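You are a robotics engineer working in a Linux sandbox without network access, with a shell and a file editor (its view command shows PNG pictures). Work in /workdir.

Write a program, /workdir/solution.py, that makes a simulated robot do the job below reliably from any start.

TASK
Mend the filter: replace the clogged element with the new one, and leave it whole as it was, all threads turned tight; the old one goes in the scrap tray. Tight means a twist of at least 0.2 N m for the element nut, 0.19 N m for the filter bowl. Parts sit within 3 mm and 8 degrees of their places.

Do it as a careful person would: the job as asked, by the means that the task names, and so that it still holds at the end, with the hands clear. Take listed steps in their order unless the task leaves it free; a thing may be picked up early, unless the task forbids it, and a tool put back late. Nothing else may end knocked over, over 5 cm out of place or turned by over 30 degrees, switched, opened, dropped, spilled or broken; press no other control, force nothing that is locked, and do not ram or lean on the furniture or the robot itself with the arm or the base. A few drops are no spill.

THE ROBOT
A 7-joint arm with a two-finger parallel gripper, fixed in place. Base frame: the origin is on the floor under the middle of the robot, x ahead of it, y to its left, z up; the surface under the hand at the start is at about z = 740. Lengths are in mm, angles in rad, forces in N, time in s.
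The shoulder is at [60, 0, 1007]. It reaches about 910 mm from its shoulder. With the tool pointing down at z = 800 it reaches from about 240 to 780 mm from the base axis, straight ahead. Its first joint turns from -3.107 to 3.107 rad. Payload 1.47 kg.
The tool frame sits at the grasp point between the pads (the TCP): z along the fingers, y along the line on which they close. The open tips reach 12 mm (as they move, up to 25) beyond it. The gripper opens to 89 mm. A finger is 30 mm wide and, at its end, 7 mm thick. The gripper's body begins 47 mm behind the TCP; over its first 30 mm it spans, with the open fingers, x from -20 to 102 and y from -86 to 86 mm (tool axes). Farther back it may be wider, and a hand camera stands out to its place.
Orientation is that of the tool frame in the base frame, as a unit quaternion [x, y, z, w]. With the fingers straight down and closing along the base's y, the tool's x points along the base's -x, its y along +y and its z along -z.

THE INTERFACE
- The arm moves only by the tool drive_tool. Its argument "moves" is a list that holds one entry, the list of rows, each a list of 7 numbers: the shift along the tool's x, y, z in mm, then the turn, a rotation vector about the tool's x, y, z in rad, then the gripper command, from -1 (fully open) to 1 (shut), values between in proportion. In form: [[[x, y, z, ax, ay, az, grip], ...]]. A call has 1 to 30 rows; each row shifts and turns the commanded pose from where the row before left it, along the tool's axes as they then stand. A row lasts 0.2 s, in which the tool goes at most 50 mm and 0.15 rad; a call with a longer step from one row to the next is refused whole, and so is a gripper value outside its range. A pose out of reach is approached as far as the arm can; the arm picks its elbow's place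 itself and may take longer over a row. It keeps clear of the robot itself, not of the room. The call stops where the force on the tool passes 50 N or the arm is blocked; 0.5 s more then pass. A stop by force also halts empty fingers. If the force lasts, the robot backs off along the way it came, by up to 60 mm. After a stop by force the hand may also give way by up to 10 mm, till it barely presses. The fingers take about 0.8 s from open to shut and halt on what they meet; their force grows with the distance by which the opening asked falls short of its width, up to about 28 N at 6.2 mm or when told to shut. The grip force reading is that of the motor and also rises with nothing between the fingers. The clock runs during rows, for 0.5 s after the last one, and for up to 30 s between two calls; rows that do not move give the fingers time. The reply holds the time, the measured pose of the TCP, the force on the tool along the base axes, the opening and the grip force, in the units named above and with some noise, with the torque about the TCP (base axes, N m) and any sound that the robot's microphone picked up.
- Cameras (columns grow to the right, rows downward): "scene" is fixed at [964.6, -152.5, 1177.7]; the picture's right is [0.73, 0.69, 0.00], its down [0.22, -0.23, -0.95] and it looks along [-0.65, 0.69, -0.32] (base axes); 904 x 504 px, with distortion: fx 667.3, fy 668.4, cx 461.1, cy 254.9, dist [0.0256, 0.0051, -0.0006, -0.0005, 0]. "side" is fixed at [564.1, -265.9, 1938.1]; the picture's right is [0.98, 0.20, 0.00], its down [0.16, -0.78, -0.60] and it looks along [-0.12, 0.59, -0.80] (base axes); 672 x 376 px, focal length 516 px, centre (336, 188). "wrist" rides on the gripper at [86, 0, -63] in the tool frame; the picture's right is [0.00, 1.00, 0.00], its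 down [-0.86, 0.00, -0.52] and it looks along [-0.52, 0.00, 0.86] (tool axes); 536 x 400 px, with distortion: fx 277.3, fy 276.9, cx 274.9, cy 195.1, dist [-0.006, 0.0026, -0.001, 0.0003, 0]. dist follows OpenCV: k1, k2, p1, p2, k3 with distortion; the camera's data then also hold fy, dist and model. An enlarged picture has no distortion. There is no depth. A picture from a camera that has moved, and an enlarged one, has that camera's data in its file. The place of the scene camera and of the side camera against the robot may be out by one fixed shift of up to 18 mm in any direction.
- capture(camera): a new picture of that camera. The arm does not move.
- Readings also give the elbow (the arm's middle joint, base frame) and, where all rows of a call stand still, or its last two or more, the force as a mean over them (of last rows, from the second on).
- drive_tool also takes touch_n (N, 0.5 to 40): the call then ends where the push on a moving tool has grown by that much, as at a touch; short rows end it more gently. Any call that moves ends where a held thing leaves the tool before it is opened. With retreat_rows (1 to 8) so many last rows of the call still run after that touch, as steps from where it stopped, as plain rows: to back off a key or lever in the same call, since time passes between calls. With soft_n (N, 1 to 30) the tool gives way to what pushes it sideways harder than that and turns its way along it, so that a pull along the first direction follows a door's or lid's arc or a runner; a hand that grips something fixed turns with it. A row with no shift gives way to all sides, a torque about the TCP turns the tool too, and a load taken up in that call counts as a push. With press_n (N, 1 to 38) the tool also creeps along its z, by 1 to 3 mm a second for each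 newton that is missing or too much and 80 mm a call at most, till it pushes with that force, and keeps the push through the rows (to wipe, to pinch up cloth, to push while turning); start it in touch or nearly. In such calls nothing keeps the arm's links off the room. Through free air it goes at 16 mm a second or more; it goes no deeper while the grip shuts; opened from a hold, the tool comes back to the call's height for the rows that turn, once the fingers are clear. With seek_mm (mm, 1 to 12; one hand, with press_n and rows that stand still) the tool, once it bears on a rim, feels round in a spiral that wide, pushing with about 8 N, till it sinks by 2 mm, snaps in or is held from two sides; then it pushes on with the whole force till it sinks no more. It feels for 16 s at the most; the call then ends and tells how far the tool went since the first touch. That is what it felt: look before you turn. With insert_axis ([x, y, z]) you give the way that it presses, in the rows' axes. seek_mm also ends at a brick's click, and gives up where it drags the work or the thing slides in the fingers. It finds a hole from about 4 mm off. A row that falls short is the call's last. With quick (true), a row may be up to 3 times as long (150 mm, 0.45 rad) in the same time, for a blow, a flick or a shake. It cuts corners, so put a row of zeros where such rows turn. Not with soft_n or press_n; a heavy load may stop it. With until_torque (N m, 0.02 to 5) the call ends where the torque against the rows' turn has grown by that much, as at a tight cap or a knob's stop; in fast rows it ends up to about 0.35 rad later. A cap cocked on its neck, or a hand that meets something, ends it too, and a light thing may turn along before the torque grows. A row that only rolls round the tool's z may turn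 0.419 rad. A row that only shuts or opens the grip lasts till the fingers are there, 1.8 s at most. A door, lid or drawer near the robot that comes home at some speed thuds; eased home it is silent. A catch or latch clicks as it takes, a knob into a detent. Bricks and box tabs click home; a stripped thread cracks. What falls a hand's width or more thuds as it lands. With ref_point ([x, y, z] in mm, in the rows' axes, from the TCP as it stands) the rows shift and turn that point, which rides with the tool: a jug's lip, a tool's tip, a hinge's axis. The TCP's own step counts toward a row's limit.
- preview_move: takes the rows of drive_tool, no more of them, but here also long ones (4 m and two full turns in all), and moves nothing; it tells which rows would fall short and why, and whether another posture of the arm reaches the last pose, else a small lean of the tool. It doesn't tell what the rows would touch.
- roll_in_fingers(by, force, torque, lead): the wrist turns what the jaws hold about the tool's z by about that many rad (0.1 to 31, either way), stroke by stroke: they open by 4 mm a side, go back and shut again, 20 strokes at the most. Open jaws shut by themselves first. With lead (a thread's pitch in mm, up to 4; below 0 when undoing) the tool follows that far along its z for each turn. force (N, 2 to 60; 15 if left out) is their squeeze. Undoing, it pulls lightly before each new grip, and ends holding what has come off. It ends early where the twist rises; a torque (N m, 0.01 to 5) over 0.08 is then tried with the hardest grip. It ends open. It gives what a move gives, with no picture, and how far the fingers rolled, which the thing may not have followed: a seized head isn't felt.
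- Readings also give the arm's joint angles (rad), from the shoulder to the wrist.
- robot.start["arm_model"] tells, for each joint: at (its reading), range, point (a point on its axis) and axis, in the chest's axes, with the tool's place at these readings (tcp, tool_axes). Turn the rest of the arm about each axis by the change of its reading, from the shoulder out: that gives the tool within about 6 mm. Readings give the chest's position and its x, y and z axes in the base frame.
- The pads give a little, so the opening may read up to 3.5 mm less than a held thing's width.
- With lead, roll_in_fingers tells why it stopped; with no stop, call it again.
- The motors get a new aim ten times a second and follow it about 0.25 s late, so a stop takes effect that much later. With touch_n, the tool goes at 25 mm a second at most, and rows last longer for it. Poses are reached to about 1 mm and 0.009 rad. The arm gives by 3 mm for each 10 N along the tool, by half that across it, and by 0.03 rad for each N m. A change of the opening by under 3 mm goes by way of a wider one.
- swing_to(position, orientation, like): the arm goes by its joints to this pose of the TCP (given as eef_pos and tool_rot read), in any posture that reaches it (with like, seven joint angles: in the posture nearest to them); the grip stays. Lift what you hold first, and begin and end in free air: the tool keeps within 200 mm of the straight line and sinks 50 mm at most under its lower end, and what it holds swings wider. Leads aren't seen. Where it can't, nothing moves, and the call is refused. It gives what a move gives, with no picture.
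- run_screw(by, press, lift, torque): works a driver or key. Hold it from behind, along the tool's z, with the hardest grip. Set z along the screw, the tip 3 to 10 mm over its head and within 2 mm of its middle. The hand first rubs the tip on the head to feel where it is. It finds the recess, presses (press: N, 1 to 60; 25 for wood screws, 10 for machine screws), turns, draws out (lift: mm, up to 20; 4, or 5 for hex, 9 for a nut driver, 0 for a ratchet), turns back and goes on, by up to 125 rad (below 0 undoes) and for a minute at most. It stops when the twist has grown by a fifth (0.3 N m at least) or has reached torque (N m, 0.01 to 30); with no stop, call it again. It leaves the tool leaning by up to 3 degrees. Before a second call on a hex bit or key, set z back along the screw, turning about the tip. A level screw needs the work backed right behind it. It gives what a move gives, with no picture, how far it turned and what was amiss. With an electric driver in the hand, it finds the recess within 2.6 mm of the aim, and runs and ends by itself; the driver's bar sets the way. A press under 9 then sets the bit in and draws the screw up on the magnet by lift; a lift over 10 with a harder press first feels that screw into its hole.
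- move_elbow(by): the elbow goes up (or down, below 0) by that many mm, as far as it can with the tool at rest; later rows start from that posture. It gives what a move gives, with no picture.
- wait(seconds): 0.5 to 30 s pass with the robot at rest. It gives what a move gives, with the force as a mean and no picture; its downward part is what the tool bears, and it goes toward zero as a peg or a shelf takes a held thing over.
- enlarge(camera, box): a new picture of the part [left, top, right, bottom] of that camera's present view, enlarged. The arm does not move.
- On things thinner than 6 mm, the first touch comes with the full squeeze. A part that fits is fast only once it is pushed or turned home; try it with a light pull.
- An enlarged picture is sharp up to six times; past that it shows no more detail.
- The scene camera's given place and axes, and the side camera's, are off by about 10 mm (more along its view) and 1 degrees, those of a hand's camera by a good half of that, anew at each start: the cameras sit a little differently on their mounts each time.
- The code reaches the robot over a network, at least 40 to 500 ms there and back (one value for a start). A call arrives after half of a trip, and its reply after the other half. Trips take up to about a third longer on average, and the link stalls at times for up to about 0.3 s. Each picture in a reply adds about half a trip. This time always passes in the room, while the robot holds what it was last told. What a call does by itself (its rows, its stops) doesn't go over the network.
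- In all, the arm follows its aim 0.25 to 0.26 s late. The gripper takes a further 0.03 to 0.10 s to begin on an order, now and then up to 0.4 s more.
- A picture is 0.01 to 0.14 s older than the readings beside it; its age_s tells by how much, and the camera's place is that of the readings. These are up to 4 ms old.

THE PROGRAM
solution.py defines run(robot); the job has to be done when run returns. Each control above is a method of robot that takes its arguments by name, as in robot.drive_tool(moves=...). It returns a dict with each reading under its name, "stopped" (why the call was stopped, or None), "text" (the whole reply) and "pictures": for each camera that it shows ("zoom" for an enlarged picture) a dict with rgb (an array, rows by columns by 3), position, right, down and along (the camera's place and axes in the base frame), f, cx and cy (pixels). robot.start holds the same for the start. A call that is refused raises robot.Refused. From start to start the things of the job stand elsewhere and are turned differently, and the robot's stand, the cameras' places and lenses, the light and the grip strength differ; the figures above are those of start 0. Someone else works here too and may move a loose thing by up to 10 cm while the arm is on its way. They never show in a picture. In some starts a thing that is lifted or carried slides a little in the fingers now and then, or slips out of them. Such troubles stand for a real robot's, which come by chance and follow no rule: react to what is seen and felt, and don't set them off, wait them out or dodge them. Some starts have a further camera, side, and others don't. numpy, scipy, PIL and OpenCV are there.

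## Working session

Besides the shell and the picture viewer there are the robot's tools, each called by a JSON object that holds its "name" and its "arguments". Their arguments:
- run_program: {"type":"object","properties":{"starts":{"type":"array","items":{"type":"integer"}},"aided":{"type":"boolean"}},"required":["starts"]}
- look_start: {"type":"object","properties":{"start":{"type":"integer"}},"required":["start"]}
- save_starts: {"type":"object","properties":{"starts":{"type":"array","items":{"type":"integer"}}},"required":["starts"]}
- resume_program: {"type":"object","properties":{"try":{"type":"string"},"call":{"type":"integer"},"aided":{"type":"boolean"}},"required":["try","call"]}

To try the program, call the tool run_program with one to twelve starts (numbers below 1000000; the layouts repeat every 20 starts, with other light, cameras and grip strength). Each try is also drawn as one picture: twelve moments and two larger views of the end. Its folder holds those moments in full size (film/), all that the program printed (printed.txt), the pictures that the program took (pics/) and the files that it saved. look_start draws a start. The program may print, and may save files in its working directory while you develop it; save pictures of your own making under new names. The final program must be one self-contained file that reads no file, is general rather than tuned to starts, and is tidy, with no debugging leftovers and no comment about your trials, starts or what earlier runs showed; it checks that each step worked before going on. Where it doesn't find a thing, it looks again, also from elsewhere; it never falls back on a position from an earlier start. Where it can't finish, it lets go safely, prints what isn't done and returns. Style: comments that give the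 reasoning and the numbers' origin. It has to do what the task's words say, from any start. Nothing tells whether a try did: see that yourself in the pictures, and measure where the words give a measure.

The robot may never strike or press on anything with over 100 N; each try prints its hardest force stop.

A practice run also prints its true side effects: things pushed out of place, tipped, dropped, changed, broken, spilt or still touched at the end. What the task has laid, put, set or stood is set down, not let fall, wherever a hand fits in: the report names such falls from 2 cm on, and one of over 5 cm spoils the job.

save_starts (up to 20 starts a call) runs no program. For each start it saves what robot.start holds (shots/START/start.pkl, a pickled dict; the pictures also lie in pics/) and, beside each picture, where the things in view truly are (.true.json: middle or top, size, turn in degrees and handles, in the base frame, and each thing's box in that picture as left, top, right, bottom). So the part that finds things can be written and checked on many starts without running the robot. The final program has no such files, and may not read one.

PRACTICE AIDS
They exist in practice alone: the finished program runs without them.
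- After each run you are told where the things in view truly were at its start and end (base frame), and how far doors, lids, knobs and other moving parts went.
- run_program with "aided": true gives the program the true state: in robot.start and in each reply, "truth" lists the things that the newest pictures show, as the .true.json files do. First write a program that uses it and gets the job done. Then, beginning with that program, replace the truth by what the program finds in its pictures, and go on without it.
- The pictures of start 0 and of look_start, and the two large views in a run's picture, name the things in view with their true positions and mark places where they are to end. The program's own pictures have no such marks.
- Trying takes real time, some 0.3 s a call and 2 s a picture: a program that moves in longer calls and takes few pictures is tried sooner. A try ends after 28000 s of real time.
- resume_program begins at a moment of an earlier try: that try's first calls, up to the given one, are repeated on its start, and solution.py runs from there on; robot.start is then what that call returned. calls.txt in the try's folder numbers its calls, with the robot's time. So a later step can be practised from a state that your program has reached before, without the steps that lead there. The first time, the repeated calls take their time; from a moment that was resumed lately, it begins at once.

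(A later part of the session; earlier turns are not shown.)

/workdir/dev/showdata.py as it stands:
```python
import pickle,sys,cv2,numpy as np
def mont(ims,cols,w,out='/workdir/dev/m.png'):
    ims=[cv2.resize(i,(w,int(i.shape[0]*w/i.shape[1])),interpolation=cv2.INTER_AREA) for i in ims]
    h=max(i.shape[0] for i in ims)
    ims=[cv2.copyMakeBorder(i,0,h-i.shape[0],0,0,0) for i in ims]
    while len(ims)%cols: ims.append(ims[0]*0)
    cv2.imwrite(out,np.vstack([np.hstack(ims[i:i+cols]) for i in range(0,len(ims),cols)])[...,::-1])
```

```bash
cd /workdir; cat src/d_arm.py; cat dev/build.sh; cat dev/harness.py; cat dev/x4.py
```

```text
# ---------------------------------------------------------------- the arm

SHOULDER = np.array([60, 0])
TURN = 2.4          # the hand's usual turn: camera toward the robot, wrist 0.7 rad short of its limit
WRIST_LIMIT = 2.8   # the greatest turn used


def polar(position):
    """Distance and bearing from the axis of the arm's first joint."""
    x, y = np.moveaxis(np.asarray(position)[..., :2] - SHOULDER, -1, 0)
    return np.hypot(x, y), np.arctan2(y, x)


def cartesian(radius, bearing):
    return SHOULDER + radius * np.array([np.cos(bearing), np.sin(bearing)])


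def wrapped(angle):
    return (angle + np.pi) % (2 * np.pi) - np.pi


def hand_axes(position, turn, lean=0):
    """Tool axes: fingers down, camera side turned from 'away from the robot', then the fingers swung outward by lean."""
    return Rotation.from_euler('ZYZ', [polar(position)[1], -lean, turn]).as_matrix() * [1, -1, -1]


def lean_to_reach(position):
    """With the fingers down, the stretched arm is a 649 mm arc, 70 mm out, about z = 760; a radian of lean adds 220 mm."""
    farthest = 70 + np.sqrt(max(649 ** 2 - (position[2] - 760) ** 2, 0))
    return np.clip((polar(position)[0] - farthest) / 220, 0, 0.6)


class Arm:
    """Moves the hand in the coordinates (radius, bearing, z, turn, lean).

    Rows are steps from the commanded pose, which lies off the measured one whenever the arm flexes,
    so the commanded pose is kept here as the aim.
    """

    def __init__(self, robot):
        self.robot = robot
        self.grip = -1
        self.held = None
        self.mount = np.zeros(6)
        self.read(robot.start)
        self.aim = self.measured()
        # The hand camera in the tool frame, to aim enlargements without taking a picture first.
        view = View(robot.start['pictures']['wrist'])
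        self.eye = (self.axes.T @ (view.origin - self.position), self.axes.T @ view.axes)
        self.lens = (view.f, view.centre, np.array(view.table.shape[::-1]))

    def read(self, reply):
        self.position = np.array(reply['eef_pos'], float)
        self.axes = Rotation.from_quat(reply['tool_rot']).as_matrix()
        self.joints = list(reply['joint angles'])
        self.opening = reply['opening']
        self.force = np.array(reply.get('mean force', reply['contact_force']), float)
        self.moment = reply['moment'][2]
        return bool(reply.get('stopped'))

    def measured(self):
        radius, bearing = polar(self.position)
        lean, _, turn = (Rotation.from_euler('z', -bearing) * Rotation.from_matrix(self.axes * [1, -1, -1])).as_euler('YXZ')
        turn = wrapped(turn + self.joints[6]) - self.joints[6]      # unwrapped as the wrist joint is
        return np.array([radius, bearing, self.position[2], turn, -lean])

    def drive(self, steps, **options):
        """Run rows of shift and turn with the present grip. True if something stopped them."""
        rows = [np.round(step, 7).tolist() + [float(self.grip)] for step in steps]
        return any(self.read(self.robot.drive_tool(moves=[rows[k:k + 30]], **options)) for k in range(0, len(rows), 30))

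    def rest(self):
        self.drive([np.zeros(6)] * 2)

    def check_hold(self):
        if self.held and self.opening < self.held.width - 6:
            self.held = None
            raise Slipped

    def go(self, goal, speed=200, **options):
        """Move the aim evenly to the goal, at most at that many mm a second. True if something stopped it."""
        change = np.abs(goal - self.aim)
        length = np.linalg.norm(change[:3] * [1, max(goal[0], self.aim[0]), 1])
        angle = change[1] + change[3] + change[4]
        count = int(max(length / (0.2 * speed), angle / (0.14 if length or change[4] else 0.4))) + 1
        frames = []
        for radius, bearing, z, turn, lean in np.linspace(self.aim, goal, count + 1):
            position = np.r_[cartesian(radius, bearing), z]
            frames.append((position, hand_axes(position, turn, lean)))
        steps = [np.r_[axes.T @ (there - here), Rotation.from_matrix(axes.T @ turned).as_rotvec()]
                 for (here, axes), (there, turned) in zip(frames, frames[1:])]
        stopped = self.drive(steps + [np.zeros(6)], **options)
        self.aim = goal
        if stopped:
            self.rest()     # gives the fingers time to shut, should it have been a part slipping out
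            self.aim = np.where(change > 1e-6, self.measured(), goal)
        self.check_hold()
        return stopped

    def move(self, position, turn, lean=0, **options):
        """Go on an arc about the robot. The hand leans as asked, or else as its reach needs."""
        return self.go(np.r_[polar(position), position[2], turn, lean or lean_to_reach(position)], **options)

    def slide(self, z, speed=25, touch=4):
        """Go straight up or down to z and stop at a touch. True if it touched."""
        return self.go(np.r_[self.aim[:2], z, self.aim[3:]], speed, touch_n=touch)

    def roll(self, angle, sink=0, **options):
        """Turn about the upright, in the sense that tightens, and go down by sink meanwhile."""
        return self.go(self.aim - [0, 0, sink, angle, 0], **options)

    def rise(self, z):
        if self.aim[2] < z:
            self.move(np.r_[cartesian(*self.aim[:2]), z], self.aim[3], speed=100)

    def travel(self, position, turn):
        """Up first, then across."""
        self.rise(position[2])
        if self.move(position, turn):
            raise Failed('the arm was stopped on its way')

    def settle(self, position, turn, lean=0):
        """Reach a nearby pose exactly: rows end some mm off, a move by the joints within 0.5 mm."""
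        if self.move(position, turn, lean, touch_n=5):
            return False
        orientation = Rotation.from_matrix(hand_axes(position, *self.aim[3:])).as_quat()
        try:
            self.read(self.robot.swing_to(position=[float(x) for x in position], orientation=orientation.tolist(),
                                          like=self.joints))
        except self.robot.Refused:
            pass        # the check below decides whether the rows came close enough
        self.check_hold()
        return np.linalg.norm(self.position - position) < 2.5

    def relax(self):
        """Give way till the tool barely presses: the arm flexes 0.3 mm a newton along the tool, half that across."""
        self.rest()
        self.drive([np.r_[self.axes.T @ self.force * [0.15, 0.15, 0.3], 0, 0, 0], np.zeros(6), np.zeros(6)])
        self.aim = self.measured()
        self.check_hold()

    def seek(self):
        """Feel round for the way on under the held part, and press it home."""
        self.drive([np.zeros(6)] * 3, press_n=8, seek_mm=6)
        self.relax()

    def land(self, z):
        """Go down to a contact expected at z, the last 10 mm slowly. True if it touched."""
        return (self.aim[2] > z + 13 and self.slide(z + 10)) or self.slide(z - 8, speed=7, touch=3)

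    def open(self, width):
        self.held = None
        self.grip = 1 - 2 * min(width, 89) / 89
        self.rest()

    def shut(self, width, tolerance=3.5):
        """Grip hard. True if what is between the fingers has that width; the pads give up to 3.5 mm."""
        self.grip = 1
        self.rest()
        return abs(self.opening - width) < tolerance

    def twist(self, readings):
        """Mean twist in the sense of tightening; a single reading is good to about 0.04 N m."""
        moments = [self.moment]
        while len(moments) < readings:
            self.drive([np.zeros(6)])
            moments.append(self.moment)
        return np.mean(moments)

    def look(self):
        return View(self.robot.capture(camera='wrist')['pictures']['wrist'], self.mount)

    def look_closely(self, points):
        """An enlarged picture of these points, with room for 12 mm of error in their place."""
        (place, axes), (f, centre, size) = self.eye, self.lens
        q = ((points - self.position) @ self.axes - place) @ axes
        depth = np.maximum(q[:, 2:], 20)
        pixels, room = centre + f * q[:, :2] / depth, 12 * f / depth
        low = np.clip((pixels - room).min(axis=0), 0, size - 40)
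        high = np.clip((pixels + room).max(axis=0), low + 40, size)
        reply = self.robot.enlarge(camera='wrist', box=[int(x) for x in (*low, *high)])
        return View(reply['pictures']['zoom'], self.mount)

#!/bin/bash
# build.sh            -> final program;  build.sh dev [extra files] -> with the logging harness
cd /workdir; cat src/[a-e]_*.py > solution.py
if [ "$1" = dev ]; then shift; cat dev/harness.py "$@" >> solution.py; fi
python -c "import ast;ast.parse(open('solution.py').read())"


# ======================= development harness (never part of the final program)
import functools, pickle, traceback
np.set_printoptions(precision=2, suppress=True, linewidth=220)
_L = open('log.txt', 'w'); _S = dict(t=0, truth={}, depth=0, n=0, arm=None); _OV = []
def _log(*a): print(f"{_S['t']:6.1f}", '  ' * _S['depth'], *a, file=_L, flush=True)
def _short(x):
    if isinstance(x, Thing): return x.name + ('/L' if x.fallen else '')
    if isinstance(x, View): return 'view'
    if isinstance(x, np.ndarray): return str(x) if x.size < 10 else 'arr'
    if isinstance(x, (list, tuple)): return '[' + ','.join(_short(y) for y in x[:4]) + ']'
    if isinstance(x, float): return f'{x:.2f}'
    if callable(x): return x.__name__
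    return str(x)[:90]
def _wrap(cls, name, pre=True):
    f = getattr(cls, name)
    @functools.wraps(f)
    def g(self, *a, **k):
        s = name + '(' + ', '.join(_short(x) for x in a) + ')'
        if pre: _log(s)
        _S['depth'] += 1
        try: r = f(self, *a, **k)
        except BaseException as e:
            _S['depth'] -= 1; _log(name, 'raised', repr(e)); raise
        _S['depth'] -= 1
        arm = self if isinstance(self, Arm) else self.arm
        extra = ''
        if name == 'find':
            t = _S['truth'].get({'filter': 'filter head'}.get(a[0].name, a[0].name)); extra = f'pose {a[0].pose}'
            if t: extra += f" err {a[0].pose[:2] - t.get('centre', t.get('top'))[:2]} true z {t.get('centre', t.get('top'))[2]} tilt {t.get('tilt')}"
        if name == 'calibrate': extra = f'mount {arm.mount} pose {self.filter.pose} table {self.table:.2f}'
        if name in ('settle', 'slide', 'shut', 'stroke', 'comes_away', 'seek', 'relax'): extra = f'p {arm.position} aimz {arm.aim[2]:.1f} M {arm.moment} turn {arm.aim[3]:.2f} tilt {arm.axes[:2, 2] * 1000} op {arm.opening} F {_S.get("F")}'
        if (r is not None or extra) and not (name == 'twist' and a[0] == 1): _log(name if pre else s, '->', _short(r), extra)
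        return r
    setattr(cls, name, g)
for _n in _JOB_WRAP if '_JOB_WRAP' in globals() else 'survey find pick_up set_down take_off lower_onto_filter screw_home tighten attempt withdraw tip_up lay_out grasp draw_off'.split():
    if hasattr(Job, _n): _wrap(Job, _n)
for _n in 'calibrate feel still_there stands_out nut_as_it_rests roomiest free_spot matches tray_is_filled stroke comes_away'.split():
    if hasattr(Job, _n): _wrap(Job, _n, False)
for _n in 'settle slide shut twist seek relax'.split(): _wrap(Arm, _n, False)
_agree = View.agreement
def _agreement(self, shape, pose, tolerance=0.4):
    r = _agree(self, shape, pose, tolerance); _log(f'agreement {r:.2f} #{_S["n"]}')
    im = self._rgb.copy(); e = self.edges(shape, pose, 3 * tolerance)
    for q in self.project(placed(self.outline(shape, pose, 96)[0], pose)): cv2.circle(im, tuple(int(x) for x in np.rint(q).clip(-999, 9999)), 1, (255, 0, 0), -1)
    for q in e[1][np.abs(self.misfit(e, pose)) < tolerance]: cv2.circle(im, tuple(int(x) for x in np.rint(q)), 1, (0, 255, 0), -1)
    cv2.putText(im, f"{_S['n']} t{_S['t']:.0f} {r:.2f}", (4, 20), 0, 0.7, (255, 255, 0), 2); _S['n'] += 1
    _OV.append(cv2.imencode('.jpg', im[..., ::-1])[1]); return r
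View.agreement = _agreement
_vinit = View.__init__
def _init(self, picture, *a):
    _vinit(self, picture, *a); self._rgb = picture['rgb']
View.__init__ = _init
class _Spy:
    def __init__(s, r): _S['spy'] = s; s._r = r; s.start = r.start; s.Refused = r.Refused; s._see('start', r.start)
    def _see(s, n, r):
        if 'time_s' in r: _S['t'] = r['time_s']
        if 'contact_force' in r: _S['F'] = r.get('mean force', r['contact_force'])
        for t in sorted(r.get('truth') or [], key=lambda t: 'centre' in t): _S['truth'][t['name']] = t
        known = ('time_s', 'eef_pos', 'tool_rot', 'contact_force', 'mean force', 'moment', 'opening', 'grasp_force', 'joint angles', 'elbow', 'joints allow', 'chest', 'stopped')
        extra = [l[:200] for l in r['text'].split('\n') if l and not l.startswith(known)] if n not in ('capture', 'enlarge', 'start') else []
        st = r.get('stopped')
        if st and 'left the tool' in st: _log('SLIP at', r['eef_pos'])
        if extra or (st and 'force on the tool changed' not in st): _log('!!', n, st, extra)
    def __getattr__(s, n):
        f = getattr(s._r, n)
        def g(**k):
            r = f(**k); s._see(n, r); return r
        return g
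_run = run
def run(robot):
    try: (_experiment if '_experiment' in globals() else _run)(_Spy(robot))
    except Exception: _log(traceback.format_exc()); raise
    finally: pickle.dump(_OV, open('ov.pkl', 'wb'))

def _state(tag):
    r = _S['spy'].capture(camera='scene'); _log(tag, {t['name']: (t.get('centre'), t.get('tilt')) for t in r.get('truth') or [] if 'centre' in t})
_check = Arm.check_hold
def _check_hold(self):
    try: _check(self)
    except Slipped: _log('SLIPPED', self.position); _state('AFTER SLIP'); raise
Arm.check_hold = _check_hold

import os
def _experiment(robot):
    # practice: let the part go at a random moment of a carry to or from the filter, then recover it
    job = Job(robot); arm = job.arm; T = _S['truth']
    k = int(os.getcwd().split('start')[-1]); rng = np.random.default_rng(k)
    job.survey()
    part = [job.nut, job.new, job.bowl, job.nut, job.old][k % 5]
    job.attempt(job.remove, job.bowl)
    if part is not job.bowl: job.attempt(job.remove, job.nut)
    if part is job.new: job.attempt(job.discard, job.old)
    def get(p): job.fetch(p); return True
    for n in range(6):
        try: job.attempt(get, part)
        except Failed as e: print('drop', n - 1, 'NOT recovered:', e); break
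        if n: print('drop', n - 1, 'recovered', _S['t']); robot.capture(camera='scene'); print('   in hand', T[part.name]['tilt'], T[part.name]['centre'] - arm.position)
        if n == 5: break
        a = rng.uniform(-np.pi, np.pi); u = np.array([np.cos(a), np.sin(a)]); d = rng.uniform(5, 130); sgn = rng.choice([-1, 1]); v = rng.uniform(40, 200)
        at = job.filter.pose[:2] + d * u; turn = rng.uniform(-2.4, 2.4)
        try:
            job.go_above(at - sgn * u * v * 0.6, turn)
            step = np.r_[arm.axes.T @ np.r_[sgn * u * v * 0.2, 0], 0, 0, 0].tolist(); g = 1 - 2 * (part.width + 12) / 89
            arm.read(robot.drive_tool(moves=[[step + [1.]] * 2 + [step + [g]] * 3 + [[0.] * 6 + [g]] * 6])); arm.aim = arm.measured(); arm.grip = g; arm.held = None
        except Slipped: print('real slip')
        job.dropped.add(part); job.on_filter.add(part); part.pose = np.r_[arm.position[:2], job.table, 0]
        robot.wait(seconds=2); robot.capture(camera='scene'); _S['truth'].pop(part.name, None); r = robot.capture(camera='scene'); robot.capture(camera='wrist')
        t = T.get(part.name); own = lambda p: placed((np.r_[p[:2], 0] - np.r_[job.filter.pose[:2], 0])[None], np.r_[0, 0, 0, -job.filter.pose[3]])[0, :2].round()
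        print('drop', n, part.name, 'from', own(at), 'v', int(v * sgn), '->', t and (own(t['centre']), t['centre'][2] - 740, t['tilt'], 'radius', int(polar(np.array(t['centre']))[0])), _S['t'])
        _log('DROPPED', t)
        if part is job.old and job.tray_is_filled(): print('in tray'); break
    job.withdraw()
```

```bash
cd /workdir; sed -n 1,330p src/e_job.py
```

```text
# ---------------------------------------------------------------- the job

CELL = 5            # of the map of bare table
TRIES = 5
AGREED = 0.28       # a true outline reaches 0.37 and more, a false one about 0.2 at most
SLACK_TWIST = 0.15  # a running thread takes under 0.05 N m


class Job:
    def __init__(self, robot):
        self.robot = robot
        self.arm = Arm(robot)
        self.table = 740        # as the task gives it; a touch on the filter corrects it
        self.filter = Thing('filter', PLATE, PLATE)
        self.tray = Thing('scrap tray', TRAY, TRAY)
        self.bowl = Part('filter bowl', BOWL, CAP, width=34, hold=101, seat=34, pitch=2, entry=40, twist=0.19)
        self.nut = Part('element nut', NUT, NUT_FACE, width=26, hold=27, seat=82.2, pitch=1, entry=88.2, twist=0.2)
        self.old, self.new = (Part(name, ELEMENT, ELEMENT_RIM, width=29.5, hold=36, seat=44.2, entry=44.2)
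                              for name in ('clogged element', 'new element'))
        self.things = (self.filter, self.tray, self.bowl, self.nut, self.old, self.new)
        self.on_filter = {self.bowl, self.nut, self.old}
        self.dropped = set()
        self.doubtful = []      # parts whose twist could not be shown to be enough
        self.chance = np.random.default_rng(0)
        self.side = np.arange(-900, 901, CELL)
        self.cells = grid(self.side, self.side, (0,))
        self.bare = np.zeros(len(self.cells), bool)

    # ------------------------------------------------------------ finding things

    def go_above(self, spot, turn=TURN, height=195):
        """At this height the fingers clear the whole filter, and the camera the leaning leaflet, at any turn."""
        if self.arm.held:
            height = max(160, self.arm.held.hold + STUD_TIP + 18)    # low, yet clear of stud and nut
        self.arm.travel(np.r_[spot[:2], self.table + height], turn)

    def mark_bare(self, view, mask):
        cells = self.cells + [0, 0, self.table]
        near = np.linalg.norm(cells - view.origin, axis=1) < 550    # further off, a small error reaches far
        self.bare |= near & view.lookup(mask, view.project(cells))

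    def look(self):
        view = self.arm.look()
        self.mark_bare(view, cv2.morphologyEx(view.table.astype(np.uint8), cv2.MORPH_OPEN, np.ones((7, 7))) > 0)
        return view

    def others(self, but):
        """The things that stand on the table, besides that one."""
        return [thing for thing in self.things if thing is not but and thing.pose is not None]

    def matches(self, view, thing):
        """What looks like the thing in this picture, best first: (it or its fallen form, rough pose)."""
        spots = grid(*[np.arange(-800, 900, 48)] * 2)
        spots = spots[(polar(spots)[0] > 200) & (polar(spots)[0] < 840)]
        if isinstance(thing, Part):
            coloured, yaws = ~view.table, np.arange(0, 2 * np.pi if thing is self.bowl else np.pi, np.pi / 12)
            forms = [(thing, [0]), (thing.on_its_side(), yaws)]
        else:
            coloured = ~view.table & (view.red == (thing is self.tray))
            forms = [(thing, np.arange(0, np.pi, np.pi / 20))]
        rough = [(score, form, pose) for form, yaws in forms
                 for score, pose in search(view, form.body, yaws, coloured, spots, self.table)]
        others = self.others(thing) if isinstance(thing, Part) else []
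        found = []
        for _, form, pose in sorted(rough, key=lambda match: -match[0]):
            if (not any(other.covers(pose[:3]) for other in others)
                    and all(np.linalg.norm(pose[:2] - at[:2]) > 25 for same, at in found if same is form)):
                found.append((form, pose))
        return found

    def viewpoints(self, thing):
        """Where to look: its last place, where the fixed cameras see its like, then all over the table."""
        last = thing.pose
        if last is not None:
            yield last, TURN
        for camera in ('scene', 'side'):
            if camera in self.robot.start['pictures']:
                for _, pose in self.matches(View(self.robot.capture(camera=camera)['pictures'][camera]), thing)[:1]:
                    yield pose, TURN
        if last is not None:
            yield last, -1.2
        middle = polar(self.robot.start['eef_pos'] if self.filter.pose is None else self.filter.pose)[1]
        for turn in (TURN, 0):
            for bearing in (0, 0.5, 1, -0.5, -1):
                yield cartesian(480, middle + bearing), turn

    def sightings(self, thing):
        """Likenesses of the thing, each seen from about above it: (view, form, rough pose)."""
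        for spot, turn in self.viewpoints(thing):
            self.go_above(spot, turn)
            view = self.look()
            matches = self.matches(view, thing)
            places = [pose[:2] for _, pose in matches[:4]]
            for k, place in enumerate(places):
                if any(np.linalg.norm(place - earlier) < 40 for earlier in places[:k]):
                    continue
                if np.linalg.norm(place - self.arm.position[:2]) > 60:
                    self.go_above(place, turn)
                    view = self.look()
                    matches = self.matches(view, thing)
                nearby = [(form, pose) for form, pose in matches if np.linalg.norm(pose[:2] - place) < 60]
                # The upright form goes first, since its test is the stricter one.
                for match in sorted(nearby[:3], key=lambda match: match[0].fallen):
                    yield view, *match
        raise Failed(f'the {thing.name} was not found')

    def stands_out(self, view, thing, form, pose):
        """True if this form hides the table, while the table shows round it."""
        gap = distance_transform_edt(~view.silhouette(form.body, pose)) / view.scale(pose[:3])
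        ring = (gap > 4) & (gap < 12)       # closer in there is its shadow
        for other in self.others(thing):
            ring &= ~view.silhouette(other.body, other.pose)
        pixels = view.project(self.cells + [0, 0, self.table])
        inside, ring, table, red = (view.lookup(mask, pixels) for mask in (gap == 0, ring, view.table, view.red))
        # Where it hides what was free table, it has come there since, perhaps up against something.
        free = self.free(thing)
        if (inside & free).sum() > 0.6 * inside.sum():
            ring &= free
        # At a corner of something larger, the table shows on two thirds of the way round at most.
        return ((inside & (table | red & (thing is not self.old))).sum() < 0.3 * inside.sum()
                and (ring & table).sum() > 0.8 * ring.sum())

    def confirm(self, thing, form, pose):
        """Take the thing's exact pose from a close look, if that shows this form of it there."""
        view = self.arm.look_closely(placed(form.body, pose))
        if form.fallen:     # pleats and glass have no crisp edge, so the border of the table's colour serves
            view.contrast = cv2.GaussianBlur(100 * view.table.astype(np.float32), (0, 0), 2)
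            pose = fit_pose(view, form.rim, pose, (8, 5, 3))
            shown = self.stands_out(view, thing, form, pose)
        else:
            pose = fit_pose(view, form.rim, pose)
            # A free upright part reaches 0.57 and more, a fallen one 0.42; the hand hides some of the plate.
            shown = view.agreement(form.rim, pose) > (AGREED if thing is self.filter else 0.48)
        if shown and thing in (self.old, self.new):
            shown = (np.mean(view.hue[view.silhouette(form.body, pose)] < -0.3) > 0.05) == (thing is self.old)
        if shown:
            thing.pose = form.pose = pose
        return shown

    def find(self, thing):
        """Set the thing's pose from new pictures, and end about above it. Gives the thing, or its fallen form."""
        if thing.pose is not None and thing is not self.tray:
            self.go_above(thing.pose)
            if self.confirm(thing, thing, thing.pose):
                return thing
        for view, form, pose in self.sightings(thing):
            if thing is self.tray:      # its red is proof enough, and it has room to spare
                thing.pose = pose
            elif not self.confirm(thing, form, pose):
                continue
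            # What it hides counts as bare; room() adds its footprint again.
            self.mark_bare(view, cv2.dilate(view.silhouette(form.body, pose).astype(np.uint8), np.ones((15, 15))) > 0)
            return form

    def calibrate(self, views, pose):
        """Fit the filter's pose and the hand camera's mount together; plate and cap give two depths."""
        def sights(values):
            plate = np.r_[values[:2], self.table, values[2]]
            for view in views:
                view.mount = values[3:]
            return [(view, shape, at) for view in views
                    for shape, at in ((PLATE, plate), (CAP, plate + [0, 0, self.bowl.seat, 0]))]

        spread = np.array([20, 20, 0.2, 6, 6, 6, 10, 10, 10])
        values = fit(sights, np.r_[pose[[0, 1, 3]], self.arm.mount], (14, 10, 6, 3, 1.5, 1), spread)
        if np.mean([view.agreement(shape, at) for view, shape, at in sights(values)]) < 0.45:
            return False
        self.filter.pose, self.arm.mount = np.r_[values[:2], self.table, values[2]], values[3:]
        return True

    def survey(self):
        """Find everything before taking the filter apart."""
        for _, _, pose in self.sightings(self.filter):
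            views = []
            # Turning the hand parts the mount's error from the filter's place; shifting shows its tilt.
            for turn, shift in ((TURN, (0, 50, 0)), (TURN, (20, -50, 0)), (0.6, (0, 0, 0)), (-1.2, (0, 0, 0))):
                self.go_above(pose[:3] + hand_axes(pose, turn) @ shift, turn, height=205)
                self.look()
                views.append(self.arm.look_closely(placed(np.vstack([PLATE, BOWL + [0, 0, self.bowl.seat]]), pose)))
            if self.calibrate(views, pose):
                break
        foot = self.feel(self.bowl, slack=15)
        if foot is None:
            raise Failed('the filter is not where it was seen')
        self.table += foot - self.bowl.seat
        self.calibrate(views, self.filter.pose)
        self.find(self.new)
        self.find(self.tray)

    # ------------------------------------------------------------ room on the table

    def free(self, but):
        """The cells that a picture has shown bare, and where nothing has been put since."""
        return self.bare & ~np.any([thing.covers(self.cells) for thing in self.others(but)], axis=0)

    def room(self, points, but):
        """Distance from each point to the nearest cell that isn't free."""
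        distance = CELL * distance_transform_edt(self.free(but).reshape(len(self.side), -1))
        return map_coordinates(distance, np.moveaxis((points[..., :2] - self.side[0]) / CELL, -1, 0), order=1)

    def roomiest(self, grips, but, failures=0):
        """Of these (spot, turn, width), the one that leaves most room, first for the fingers, then for body and camera."""
        body = np.vstack([grid((-20, 20), (-70, 70), (0,)), grid((60, 110), (-25, 25), (0,))])
        hands = [spot[:3] + np.vstack([grid((-16, 0, 16), (-width / 2 - 21, width / 2 + 21), (0,)), body]) @ hand_axes(spot, turn).T
                 for spot, turn, width in grips]
        room = self.room(np.array(hands), but)
        score = 3 * room[:, :6].min(axis=1).clip(0, 15) + room[:, 6:].clip(0, 40).mean(axis=1)
        # A leaning hand should close on a level line.
        score -= [0.3 * abs(turn - TURN) + 100 * lean_to_reach(spot) * abs(np.sin(turn)) for spot, turn, _ in grips]
        # After a failure chance has a say, lest the same try be made again.
        return grips[np.argmax(score + 25 * failures * self.chance.random(len(grips)))]

    def best_turn(self, spot, part, but, failures=0):
        return self.roomiest([(spot, turn, part.width) for turn in np.linspace(-TURN, TURN, 25)], but, failures)[1]

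    def free_spot(self, but, reach=(330, 620), extent=(0,)):
        """The spot nearest to the hand with 100 mm of room, else the roomiest within that reach.

        extent names the points that need this room, by how much further from the robot they are.
        """
        radius, bearing = polar(self.cells)
        within = (radius > reach[0]) & (radius < reach[1])
        cells, outward = self.cells[within], np.c_[np.cos(bearing), np.sin(bearing)][within]
        room = self.room(np.array([cells[:, :2] + further * outward for further in extent]), but).min(axis=0)
        way = np.linalg.norm(cells[:, :2] - self.arm.position[:2], axis=1)
        return cells[np.argmax(room.clip(0, 100) - 0.1 * way)] + [0, 0, self.table]

    # ------------------------------------------------------------ handling parts

    def hover(self, part, foot, turn):
        """Bring the open fingers just above a part. True if nothing was in their way."""
        self.arm.open(part.width + 22)
        return self.arm.settle(foot[:3] + [0, 0, part.height + TIP + 10], turn)

    def close_in(self, part, foot, turn):
        """Lower the open fingers round a part. True if nothing was in their way."""
        return self.hover(part, foot, turn) and not self.arm.slide(foot[2] + part.hold)

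    def still_there(self, part):
        """Someone may have moved the part since it was found."""
        view = self.arm.look_closely(placed(part.rim, part.pose))
        pose = fit_pose(view, part.rim, part.pose, (4, 2, 1))
        return view.agreement(part.rim, pose) > AGREED and np.linalg.norm(pose[:2] - part.pose[:2]) < 3

    def grasp(self, part, turn):
        """Take hold of an upright part that was just found, on its axis. True if it is in the hand."""
        self.go_above(part.pose, turn)
        if self.hover(part, part.pose, turn) and self.still_there(part) and not self.arm.slide(part.pose[2] + part.hold):
            if self.arm.shut(part.width):
                self.arm.held = part
                return True
            self.arm.open(part.width + 22)
        return False

    def set_down(self, spot, turn, floor=0):
        """Put the held part on a floor that high over the table. False if it met something else."""
        part = self.arm.held
        self.go_above(spot, turn)
        z = self.table + floor + part.hold
        # A part that has slid in the fingers touches early, but not by as much as a thing in the way.
        if not self.arm.land(z) or self.arm.position[2] > z + 10:
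            self.bare &= np.linalg.norm(self.cells[:, :2] - spot[:2], axis=1) > 50
            return False
        part.pose = np.r_[self.arm.position[:2], self.table + floor, 0]
        self.arm.open(part.width + 16)
        self.arm.slide(self.table + floor + part.height + TIP + 15)
        return True

    def park(self):
        part = self.arm.held
        for _ in range(TRIES):
            spot = self.free_spot(part)
            if self.set_down(spot, self.best_turn(spot, part, part)):
                return
        raise Failed('no free place to set a part down')

    # ------------------------------------------------------------ parts that have slipped out

    def heading(self, form):
        """The hand's turn that puts the camera over a fallen part's top; only the bowl's ends are told apart."""
        turn = wrapped(form.pose[3] - polar(form.pose)[1])
        return turn if form.name == self.bowl.name else wrapped(2 * turn) / 2

    def nut_as_it_rests(self):
        """The nut, or its fallen form if it is upside down.

        Its underside has a hub, 14 mm wide and 4 mm high. If that points up, the fingertips sink past it.
        """
        nut = self.nut
        top = nut.pose[:3] + [0, 0, nut.height + TIP]
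        self.arm.open(21)
        if self.arm.settle(top + [0, 0, 10], TURN) and self.arm.land(top[2]) and self.arm.position[2] < top[2] - 2:
            return replace(nut, fallen=True, pose=np.r_[nut.pose[:3], polar(nut.pose)[1]])
        return nut

    def lay_out(self, part, form, failures):
        """Move a part into the open, where the leaning hand has room and reach; if it lies, top away from the robot."""
        heading, length = self.heading(form), np.ptp(form.body[:, 0])
        # Upright it is held from any side; lying it is held across or, if short enough, by its ends.
        if not form.fallen:
            ways = [(angle, form.width) for angle in np.arange(0, np.pi, np.pi / 8)]
        else:
            ways = [(0, form.width)] + [(np.pi / 2, length)] * int(length < 60)
        # Holding it off its middle keeps the fingers clear of what it may have come to rest against.
        grips = [(form.pose[:3] + shift * length * hand_axes(form.pose, turn)[:, 0], turn, width)
                 for angle, width in ways for turn in wrapped(heading + angle + np.array([0, np.pi]))
                 for shift in (0, 0.2, -0.2) if abs(turn) < WRIST_LIMIT]
        spot, turn, width = self.roomiest(grips, part, failures)
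        held = replace(form, width=width)
        self.go_above(spot, turn)
        self.close_in(held, spot, turn)
        if self.arm.position[2] > spot[2] + held.hold + 5:      # a leaning finger's corner touches that much early
            return False
        if not self.arm.shut(width, tolerance=5.5):
            self.arm.open(width + 22)
            return False
        self.arm.held = held
        turn = np.clip(wrapped(turn - heading), -WRIST_LIMIT, WRIST_LIMIT)
        if not any(self.set_down(self.free_spot(part, (400, 490), (-100, 0, 60)), turn) for _ in range(TRIES)):
            raise Failed('no free place to lay a part out')
        part.pose = held.pose
        return True

    def tip_up(self, part, form):
        """Grip the part across with the hand leaning back, tip it nearly a quarter turn and set it down.

        At leans of -0.55 and 0.92 rad, camera and forearm clear the table, and the fingers' corners reach
        29 and 27 mm down. The pads cover a part that is short of the TCP by about the height of its middle.
        """
```

```bash
cd /workdir; sed -n 331,700p src/e_job.py
```

```text
        middle, outward = form.height / 2, hand_axes(form.pose, 0)[:, 0]
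        short = min(middle, 12)
        above = form.pose[:3] + short * outward + [0, 0, 110]
        self.go_above(above, 0)
        self.arm.open(form.width + 22)
        if self.arm.settle(above, 0, -0.55) and not self.arm.slide(self.table + 31.5) and self.arm.shut(form.width):
            self.arm.held = form
            self.arm.slide(above[2])
            self.arm.move(above, 0, 0.92, touch_n=8)
            self.arm.land(self.table + max(np.ptp(form.body[:, 0]) / 2 + short, 27))
            part.pose = np.r_[(above + (31.5 - middle) * outward)[:2], self.table, 0]
        self.arm.open(form.width + 16)
        self.arm.slide(above[2] + 50)
        self.arm.move(above + [0, 0, 50], 0)

    def pick_up(self, part):
        """Get a part on the table into the hand, upright; an awkward one is first moved into the open."""
        laid, failures = np.full(2, np.inf), 0
        for _ in range(3 * TRIES):
            form = self.find(part)
            in_the_open = np.linalg.norm(form.pose[:2] - laid) < 70
            either_way_up = form is self.nut and part in self.dropped
            if either_way_up and in_the_open:
                form = self.nut_as_it_rests()
            if form.fallen:
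                ready = in_the_open and abs(self.heading(form)) < 0.35
            else:
                ready = in_the_open or not (either_way_up or failures > 1 or lean_to_reach(part.pose[:3] + [0, 0, 130]))
            if ready and form.fallen:
                self.tip_up(part, form)
            elif ready and self.grasp(part, self.best_turn(part.pose, part, part, failures)):
                return
            elif not ready and self.lay_out(part, form, failures):
                laid, failures = part.pose[:2], 0
            else:
                failures += 1
        raise Failed(f'the {part.name} could not be picked up')

    def tray_is_filled(self):
        """True if a patch of an element's size interrupts the red of the tray's floor."""
        self.find(self.tray)
        self.go_above(self.tray.pose, turn=0)       # from here the fingers hide none of it
        view = self.look()
        hue = view.hue[view.silhouette(TRAY * [0.85, 0.8, 0.5], self.tray.pose) & ~view.table]
        return np.mean(hue > np.median(hue) + 0.4) > 0.02

    # ------------------------------------------------------------ at the filter

    def on_axis(self, height):
        return np.r_[self.filter.pose[:2], self.table + height]

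    def feel(self, part, slack=2):
        """The height of the part's foot on the filter, by a touch on its top; None if it isn't there."""
        if np.linalg.norm(self.arm.position[:2] - self.filter.pose[:2]) > 10:
            self.go_above(self.filter.pose)
        highest, lowest = part.entry + 7 + slack, part.seat - slack     # it may be perched on the stud's tip
        reach = part.height + TIP
        start = self.on_axis(max(highest + part.height, STUD_TIP) + TIP + 5)
        self.arm.rise(start[2])
        self.arm.open(14)       # wide enough to pass the stud, narrow enough to meet every part
        touched = self.arm.settle(start, TURN) and self.arm.slide(self.table + lowest + reach - 2, speed=7, touch=3)
        foot = self.arm.position[2] - reach - self.table
        self.arm.slide(start[2])
        return foot if touched and lowest < foot < highest else None

    def regrip(self, part, turn):
        """Let go, turn the hand and grip again."""
        self.arm.open(part.width + 18)
        self.arm.roll(self.arm.aim[3] - turn)
        if not self.arm.shut(part.width):
            raise Failed(f'the {part.name} is no longer between the fingers')

    def stroke(self, part, angle, limit, press=0):
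        """Turn the part from a new grip, following its thread. True if the twist rose to the limit."""
        self.regrip(part, np.sign(angle) * TURN)
        if press:
            self.arm.roll(0, sink=press)
        stopped = self.arm.roll(angle, sink=angle / (2 * np.pi) * part.pitch, until_torque=limit)
        if press:
            self.arm.roll(0, sink=-press)
        return stopped

    def foot_in_hand(self, part):
        return self.arm.aim[2] - part.hold - self.table

    def comes_away(self):
        """Try a slow pull, far below the filter's weight. True if the gripped part followed."""
        aim, z = self.arm.aim[2], self.arm.position[2]
        self.arm.slide(z + 4.5, speed=4, touch=4)
        if self.arm.position[2] > z + 2.5:
            return True
        self.arm.roll(0, sink=self.arm.aim[2] - aim)
        return False

    def unscrew(self, part):
        """With the open fingers round the part: True once it is gripped and off its thread."""
        if self.foot_in_hand(part) > part.entry - 1:
            self.regrip(part, TURN)
            if not part.pitch or self.comes_away():
                return True
            # Caught by the thread's very start it jams; from further in, one sweep passes that point.
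            self.stroke(part, TURN, SLACK_TWIST, press=0.7)
        while self.foot_in_hand(part) < part.entry + part.pitch:
            tight = self.foot_in_hand(part) < part.seat + 0.7
            stopped = self.stroke(part, -2 * TURN, 1 if tight else SLACK_TWIST)
            # Pull before letting go, since a part left on the thread's start may catch again.
            if self.foot_in_hand(part) > part.entry - 1.5 and self.comes_away():
                return True
            if stopped:
                break
        return False

    def draw_off(self, part):
        """Lift the held part clear of the stud, giving way where it rubs. False if it stays caught."""
        for _ in range(TRIES):
            if not self.arm.slide(self.table + STUD_TIP + 10 + part.hold, touch=5):
                return True
            self.arm.relax()
        self.arm.slide(self.table + part.seat + part.hold, speed=8)
        return False

    def take_off(self, part):
        """Undo the part if it is threaded, and lift it clear. False if it isn't on the filter."""
        for _ in range(TRIES):
            self.find(self.filter)
            foot = self.feel(part)
            if foot is None:
                return False
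            if self.close_in(part, self.on_axis(foot), TURN) and self.unscrew(part):
                self.arm.held = part
                if self.draw_off(part):
                    return True
            self.arm.open(part.width + 22)
        raise Failed(f'the {part.name} does not come off')

    def fetch(self, part):
        """Get the part into the hand, from wherever it is."""
        if self.arm.held is not part and not (part in self.on_filter and self.take_off(part)):
            self.on_filter.discard(part)
            self.pick_up(part)
        self.on_filter.discard(part)
        part.pose = None

    def lower_onto_filter(self, part):
        """Leave the held part on its seat or the start of its thread. False if it is still held."""
        self.find(self.filter)
        if not self.arm.settle(self.on_axis(STUD_TIP + 8 + part.hold), TURN):
            return False
        z = self.table + part.entry + part.hold
        self.arm.slide(z - 5, speed=8, touch=3)
        for _ in range(3):      # it may stop on the stud's tip, and again on the shoulder below
            if self.arm.position[2] > z + 2.5:
                self.arm.seek()
        astray = np.linalg.norm(self.arm.position[:2] - self.filter.pose[:2]) > 6.5
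        # A part that resists a pull has caught its thread, at whatever height the fingers hold it.
        if (astray or abs(self.arm.position[2] - z) > 2.5) and (not part.pitch or self.comes_away()) and self.draw_off(part):
            return False
        self.on_filter.add(part)
        self.arm.open(part.width + 22)
        return True

    def screw_home(self, part):
        """Run the part from the start of its thread down to its seat. False if it doesn't get there."""
        foot = self.feel(part)
        if foot is None or not self.close_in(part, self.on_axis(foot), TURN):
            return False
        stopped = self.stroke(part, 2 * TURN, SLACK_TWIST, press=1)
        if self.comes_away():
            self.arm.land(self.table + foot + part.hold)
            return False
        while not stopped and self.foot_in_hand(part) > part.seat - 1:
            stopped = self.stroke(part, 2 * TURN, SLACK_TWIST)
        return True

    def tighten(self, part):
        """Turn on in small steps, reading the twist at rest, until it is well over what is asked."""
        if not self.close_in(part, self.on_axis(part.seat), TURN):
            return False
        zero = self.arm.twist(8)
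        if not self.arm.shut(part.width):
            return False
        best, aim = 0, 1.7 * part.twist
        for step in range(80):      # the 4.8 rad of one stroke
            self.arm.roll(0.06)
            if self.arm.twist(1) - zero > max(best - 0.03, 0.8 * part.twist):
                best = max(best, self.arm.twist(6) - zero)
            # The fingers may slip over the knurl short of the aim; after three of its flats they do no better.
            if best > aim or (best > 1.15 * part.twist and step > 30):
                break
        if best < aim:
            # Driven briskly over the knurl's corners, they take the part a few degrees further.
            for _ in range(2):
                self.stroke(part, 2 * TURN, 3 * part.twist)
        print(f'{part.name}: {best:.2f} N m measured, {part.twist} asked')
        if best < part.twist:
            self.doubtful.append(part.name)
        return True

    # ------------------------------------------------------------ the steps

    def remove(self, part):
        self.fetch(part)
        self.park()
        return True

    def discard(self, part):
        if part in self.dropped and not self.arm.held and self.tray_is_filled():
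            self.on_filter.discard(part)    # it has slipped out over the tray
            return True
        self.fetch(part)
        self.find(self.tray)
        turn = self.best_turn(self.tray.pose, part, self.tray)
        return self.set_down(self.tray.pose, turn, TRAY_FLOOR) and self.tray_is_filled()

    def fit_on(self, part):
        self.fetch(part)
        if not self.lower_onto_filter(part):
            self.park()     # a new grip holds it centred and upright again
            return False
        done = not part.pitch or self.screw_home(part)
        self.arm.open(part.width + 22)
        foot = self.feel(part)
        # Only a part that is down on its seat is tightened, never one that binds on a crossed thread.
        done = done and foot is not None and foot < part.seat + 1.2 and (not part.pitch or self.tighten(part))
        self.arm.open(part.width + 22)
        return done

    def attempt(self, step, part):
        for _ in range(TRIES):
            try:
                if step(part):
                    return
            except Slipped:
                print(f'the {part.name} slipped out of the fingers')
                self.dropped.add(part)
                part.pose = np.r_[self.arm.position[:2], self.table, 0]
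                self.on_filter.add(part)    # it may have dropped onto the stud; a touch will tell
        raise Failed('too many tries')

    def withdraw(self):
        """Let go safely and take the hand well clear."""
        if self.arm.held:
            try:
                self.park()
            except (Failed, Slipped):
                pass
        self.arm.rise(self.table + 240)


def run(robot):
    job = Job(robot)
    steps = [('take off the filter bowl', job.remove, job.bowl),
             ('take off the element nut', job.remove, job.nut),
             ('put the clogged element in the scrap tray', job.discard, job.old),
             ('fit the new element', job.fit_on, job.new),
             ('tighten the element nut', job.fit_on, job.nut),
             ('tighten the filter bowl', job.fit_on, job.bowl)]
    try:
        job.survey()
        while steps:
            job.attempt(*steps[0][1:])
            steps.pop(0)
        print(f'not shown to be tight: {", ".join(job.doubtful)}' if job.doubtful else 'the filter is mended')
    except (Failed, robot.Refused) as trouble:
        print(f'stopped: {trouble}. Not done: ' + '; '.join(words for words, _, _ in steps))
    job.withdraw()
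```

```bash
cd /workdir; ls runs | tail -30; ls runs/019_start34; cat dev/ov.py; for s in 30 31 32 33 34 35 36 37 38 39; do echo == $s; cat runs/019_start$s/printed.txt; done
```

```text
017_start22
017_start23
017_start24
017_start25
017_start26
017_start27
017_start28
017_start29
018_start30
018_start31
018_start32
018_start33
018_start34
018_start35
018_start36
018_start37
018_start38
018_start39
018_start40
018_start41
019_start30
019_start31
019_start32
019_start33
019_start34
019_start35
019_start36
019_start37
019_start38
019_start39
calls.txt
film.png
log.txt
ov.pkl
printed.txt
solution.py
import sys,pickle,cv2; sys.path.insert(0,'/workdir/dev')
from showdata import mont
O=pickle.load(open(sys.argv[1]+'/ov.pkl','rb')); idx=[int(x) for x in sys.argv[4:]] or range(len(O))
mont([cv2.imdecode(O[i],1)[...,::-1] for i in idx],int(sys.argv[2]),int(sys.argv[3]))
== 30
drop 0 element nut from [ -6. -58.] v -134 -> (array([ -5., -68.]), 7.0, 0, 'radius', 621) 590.3
drop 0 recovered 715.6
   in hand 1 [ -0.2   0.2 -18.6]
drop 1 element nut from [-31.  34.] v -57 -> (array([-11., 178.]), 7.0, 0, 'radius', 813) 730.1
drop 1 recovered 848.5
   in hand 4 [ -0.4  -0.1 -19.5]
drop 2 element nut from [31. 20.] v -184 -> (array([52., 32.]), 27.0, 90, 'radius', 732) 863.6
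drop 2 NOT recovered: the arm was stopped on its way
== 31
drop 0 new element from [13. -3.] v 115 -> (array([216.,  12.]), 15.0, 90, 'radius', 532) 750.4
drop 0 recovered 932.2
   in hand 180 [ -0.7   0.7 -16.9]
drop 1 new element from [9. 7.] v 68 -> (array([-3., -1.]), 63.0, 180, 'radius', 606) 944.1
drop 1 recovered 976.4
   in hand 180 [  4.2  -0.5 -16.6]
drop 2 new element from [-53.  58.] v 152 -> (array([-60., 137.]), 15.0, 90, 'radius', 520) 990.7
drop 2 recovered 1144.0
   in hand 180 [  0.2   1.  -16.7]
drop 3 new element from [-18.   1.] v 85 -> (array([-89.,  98.]), 15.0, 90, 'radius', 570) 1157.7
drop 3 recovered 1314.6
   in hand 0 [  0.2  -0.5 -16.6]
drop 4 new element from [95. 56.] v 122 -> (array([108.,  80.]), 15.0, 90, 'radius', 489) 1326.2
drop 4 recovered 1541.5
   in hand 180 [ -0.1   0.3 -16.7]
== 32
drop 0 filter bowl from [-57.  51.] v -91 -> (array([-81., 124.]), 28.0, 92, 'radius', 404) 270.9
drop 0 recovered 465.9
   in hand 0 [  0.2   0.7 -56.6]
drop 1 filter bowl from [ 42. 119.] v -147 -> (array([-10., 175.]), 28.0, 92, 'radius', 423) 475.8
drop 1 recovered 619.8
   in hand 0 [  0.3  -0.1 -55.6]
drop 2 filter bowl from [-18. -41.] v 136 -> (array([ -8., -35.]), 104.0, 52, 'radius', 573) 629.3
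drop 2 NOT recovered: the filter bowl is no longer between the fingers
== 33
drop 0 element nut from [-63. -42.] v 80 -> (array([-107., -103.]), 13.0, 90, 'radius', 574) 494.8
the element nut slipped out of the fingers
drop 0 recovered 923.0
   in hand 0 [  0.5   1.1 -18.6]
drop 1 element nut from [-99.  -6.] v 126 -> (array([-135.,   50.]), 7.0, 0, 'radius', 430) 935.9
drop 1 recovered 1048.6
   in hand 1 [ -0.3   0.4 -18.7]
drop 2 element nut from [-18. -30.] v 58 -> (array([-25., -31.]), 41.0, 180, 'radius', 496) 1058.1
drop 2 NOT recovered: the arm was stopped on its way
== 34
drop 0 clogged element from [-69.  91.] v -144 -> (array([-78.,  96.]), 19.0, 0, 'radius', 454) 435.6
drop 0 NOT recovered: the clogged element was not found
== 35
drop 0 element nut from [-51. -36.] v 191 -> (array([-161., -114.]), 13.0, 90, 'radius', 494) 560.9
the element nut slipped out of the fingers
the element nut slipped out of the fingers
the element nut slipped out of the fingers
the element nut slipped out of the fingers
drop 0 recovered 1053.1
   in hand 2 [  0.7   0.3 -17.2]
drop 1 element nut from [-5. 61.] v 185 -> (array([-484.,  135.]), -733.0, 0, 'radius', 480) 1064.7
drop 1 NOT recovered: the element nut was not found
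== 36
drop 0 new element from [ 8. 54.] v -104 -> (array([ 5., 93.]), 15.0, 90, 'radius', 589) 635.6
drop 0 recovered 782.4
   in hand 180 [  0.2   0.4 -17.5]
drop 1 new element from [-67. -26.] v 180 -> (array([-82., -19.]), 29.0, 89, 'radius', 724) 792.3
drop 1 NOT recovered: no free place to lay a part out
== 37
drop 0 filter bowl from [ 78. -39.] v -152 -> (array([138., -94.]), 28.0, 92, 'radius', 617) 262.6
drop 0 NOT recovered: no free place to lay a part out
== 38
drop 0 element nut from [-35.  -8.] v -141 -> (array([ -72., -108.]), 7.0, 180, 'radius', 665) 535.3
drop 0 recovered 758.3
   in hand 4 [  0.7   0.5 -18.9]
drop 1 element nut from [93. 57.] v 119 -> (array([114.,  -1.]), 7.0, 180, 'radius', 452) 771.6
drop 1 recovered 1030.4
   in hand 3 [ -0.1   0.4 -17.7]
drop 2 element nut from [-21.  -4.] v -157 -> (array([-111., -129.]), 7.0, 0, 'radius', 709) 1042.3
drop 2 recovered 1243.3
   in hand 0 [ -0.4   1.3 -19.3]
drop 3 element nut from [-67.  23.] v -103 -> (array([-69.,  27.]), 21.0, 0, 'radius', 592) 1254.7
drop 3 NOT recovered: the element nut was not found
== 39
drop 0 clogged element from [-42. -59.] v 89 -> (array([-38., -85.]), 15.0, 90, 'radius', 636) 495.5
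drop 0 NOT recovered: the clogged element was not found
```

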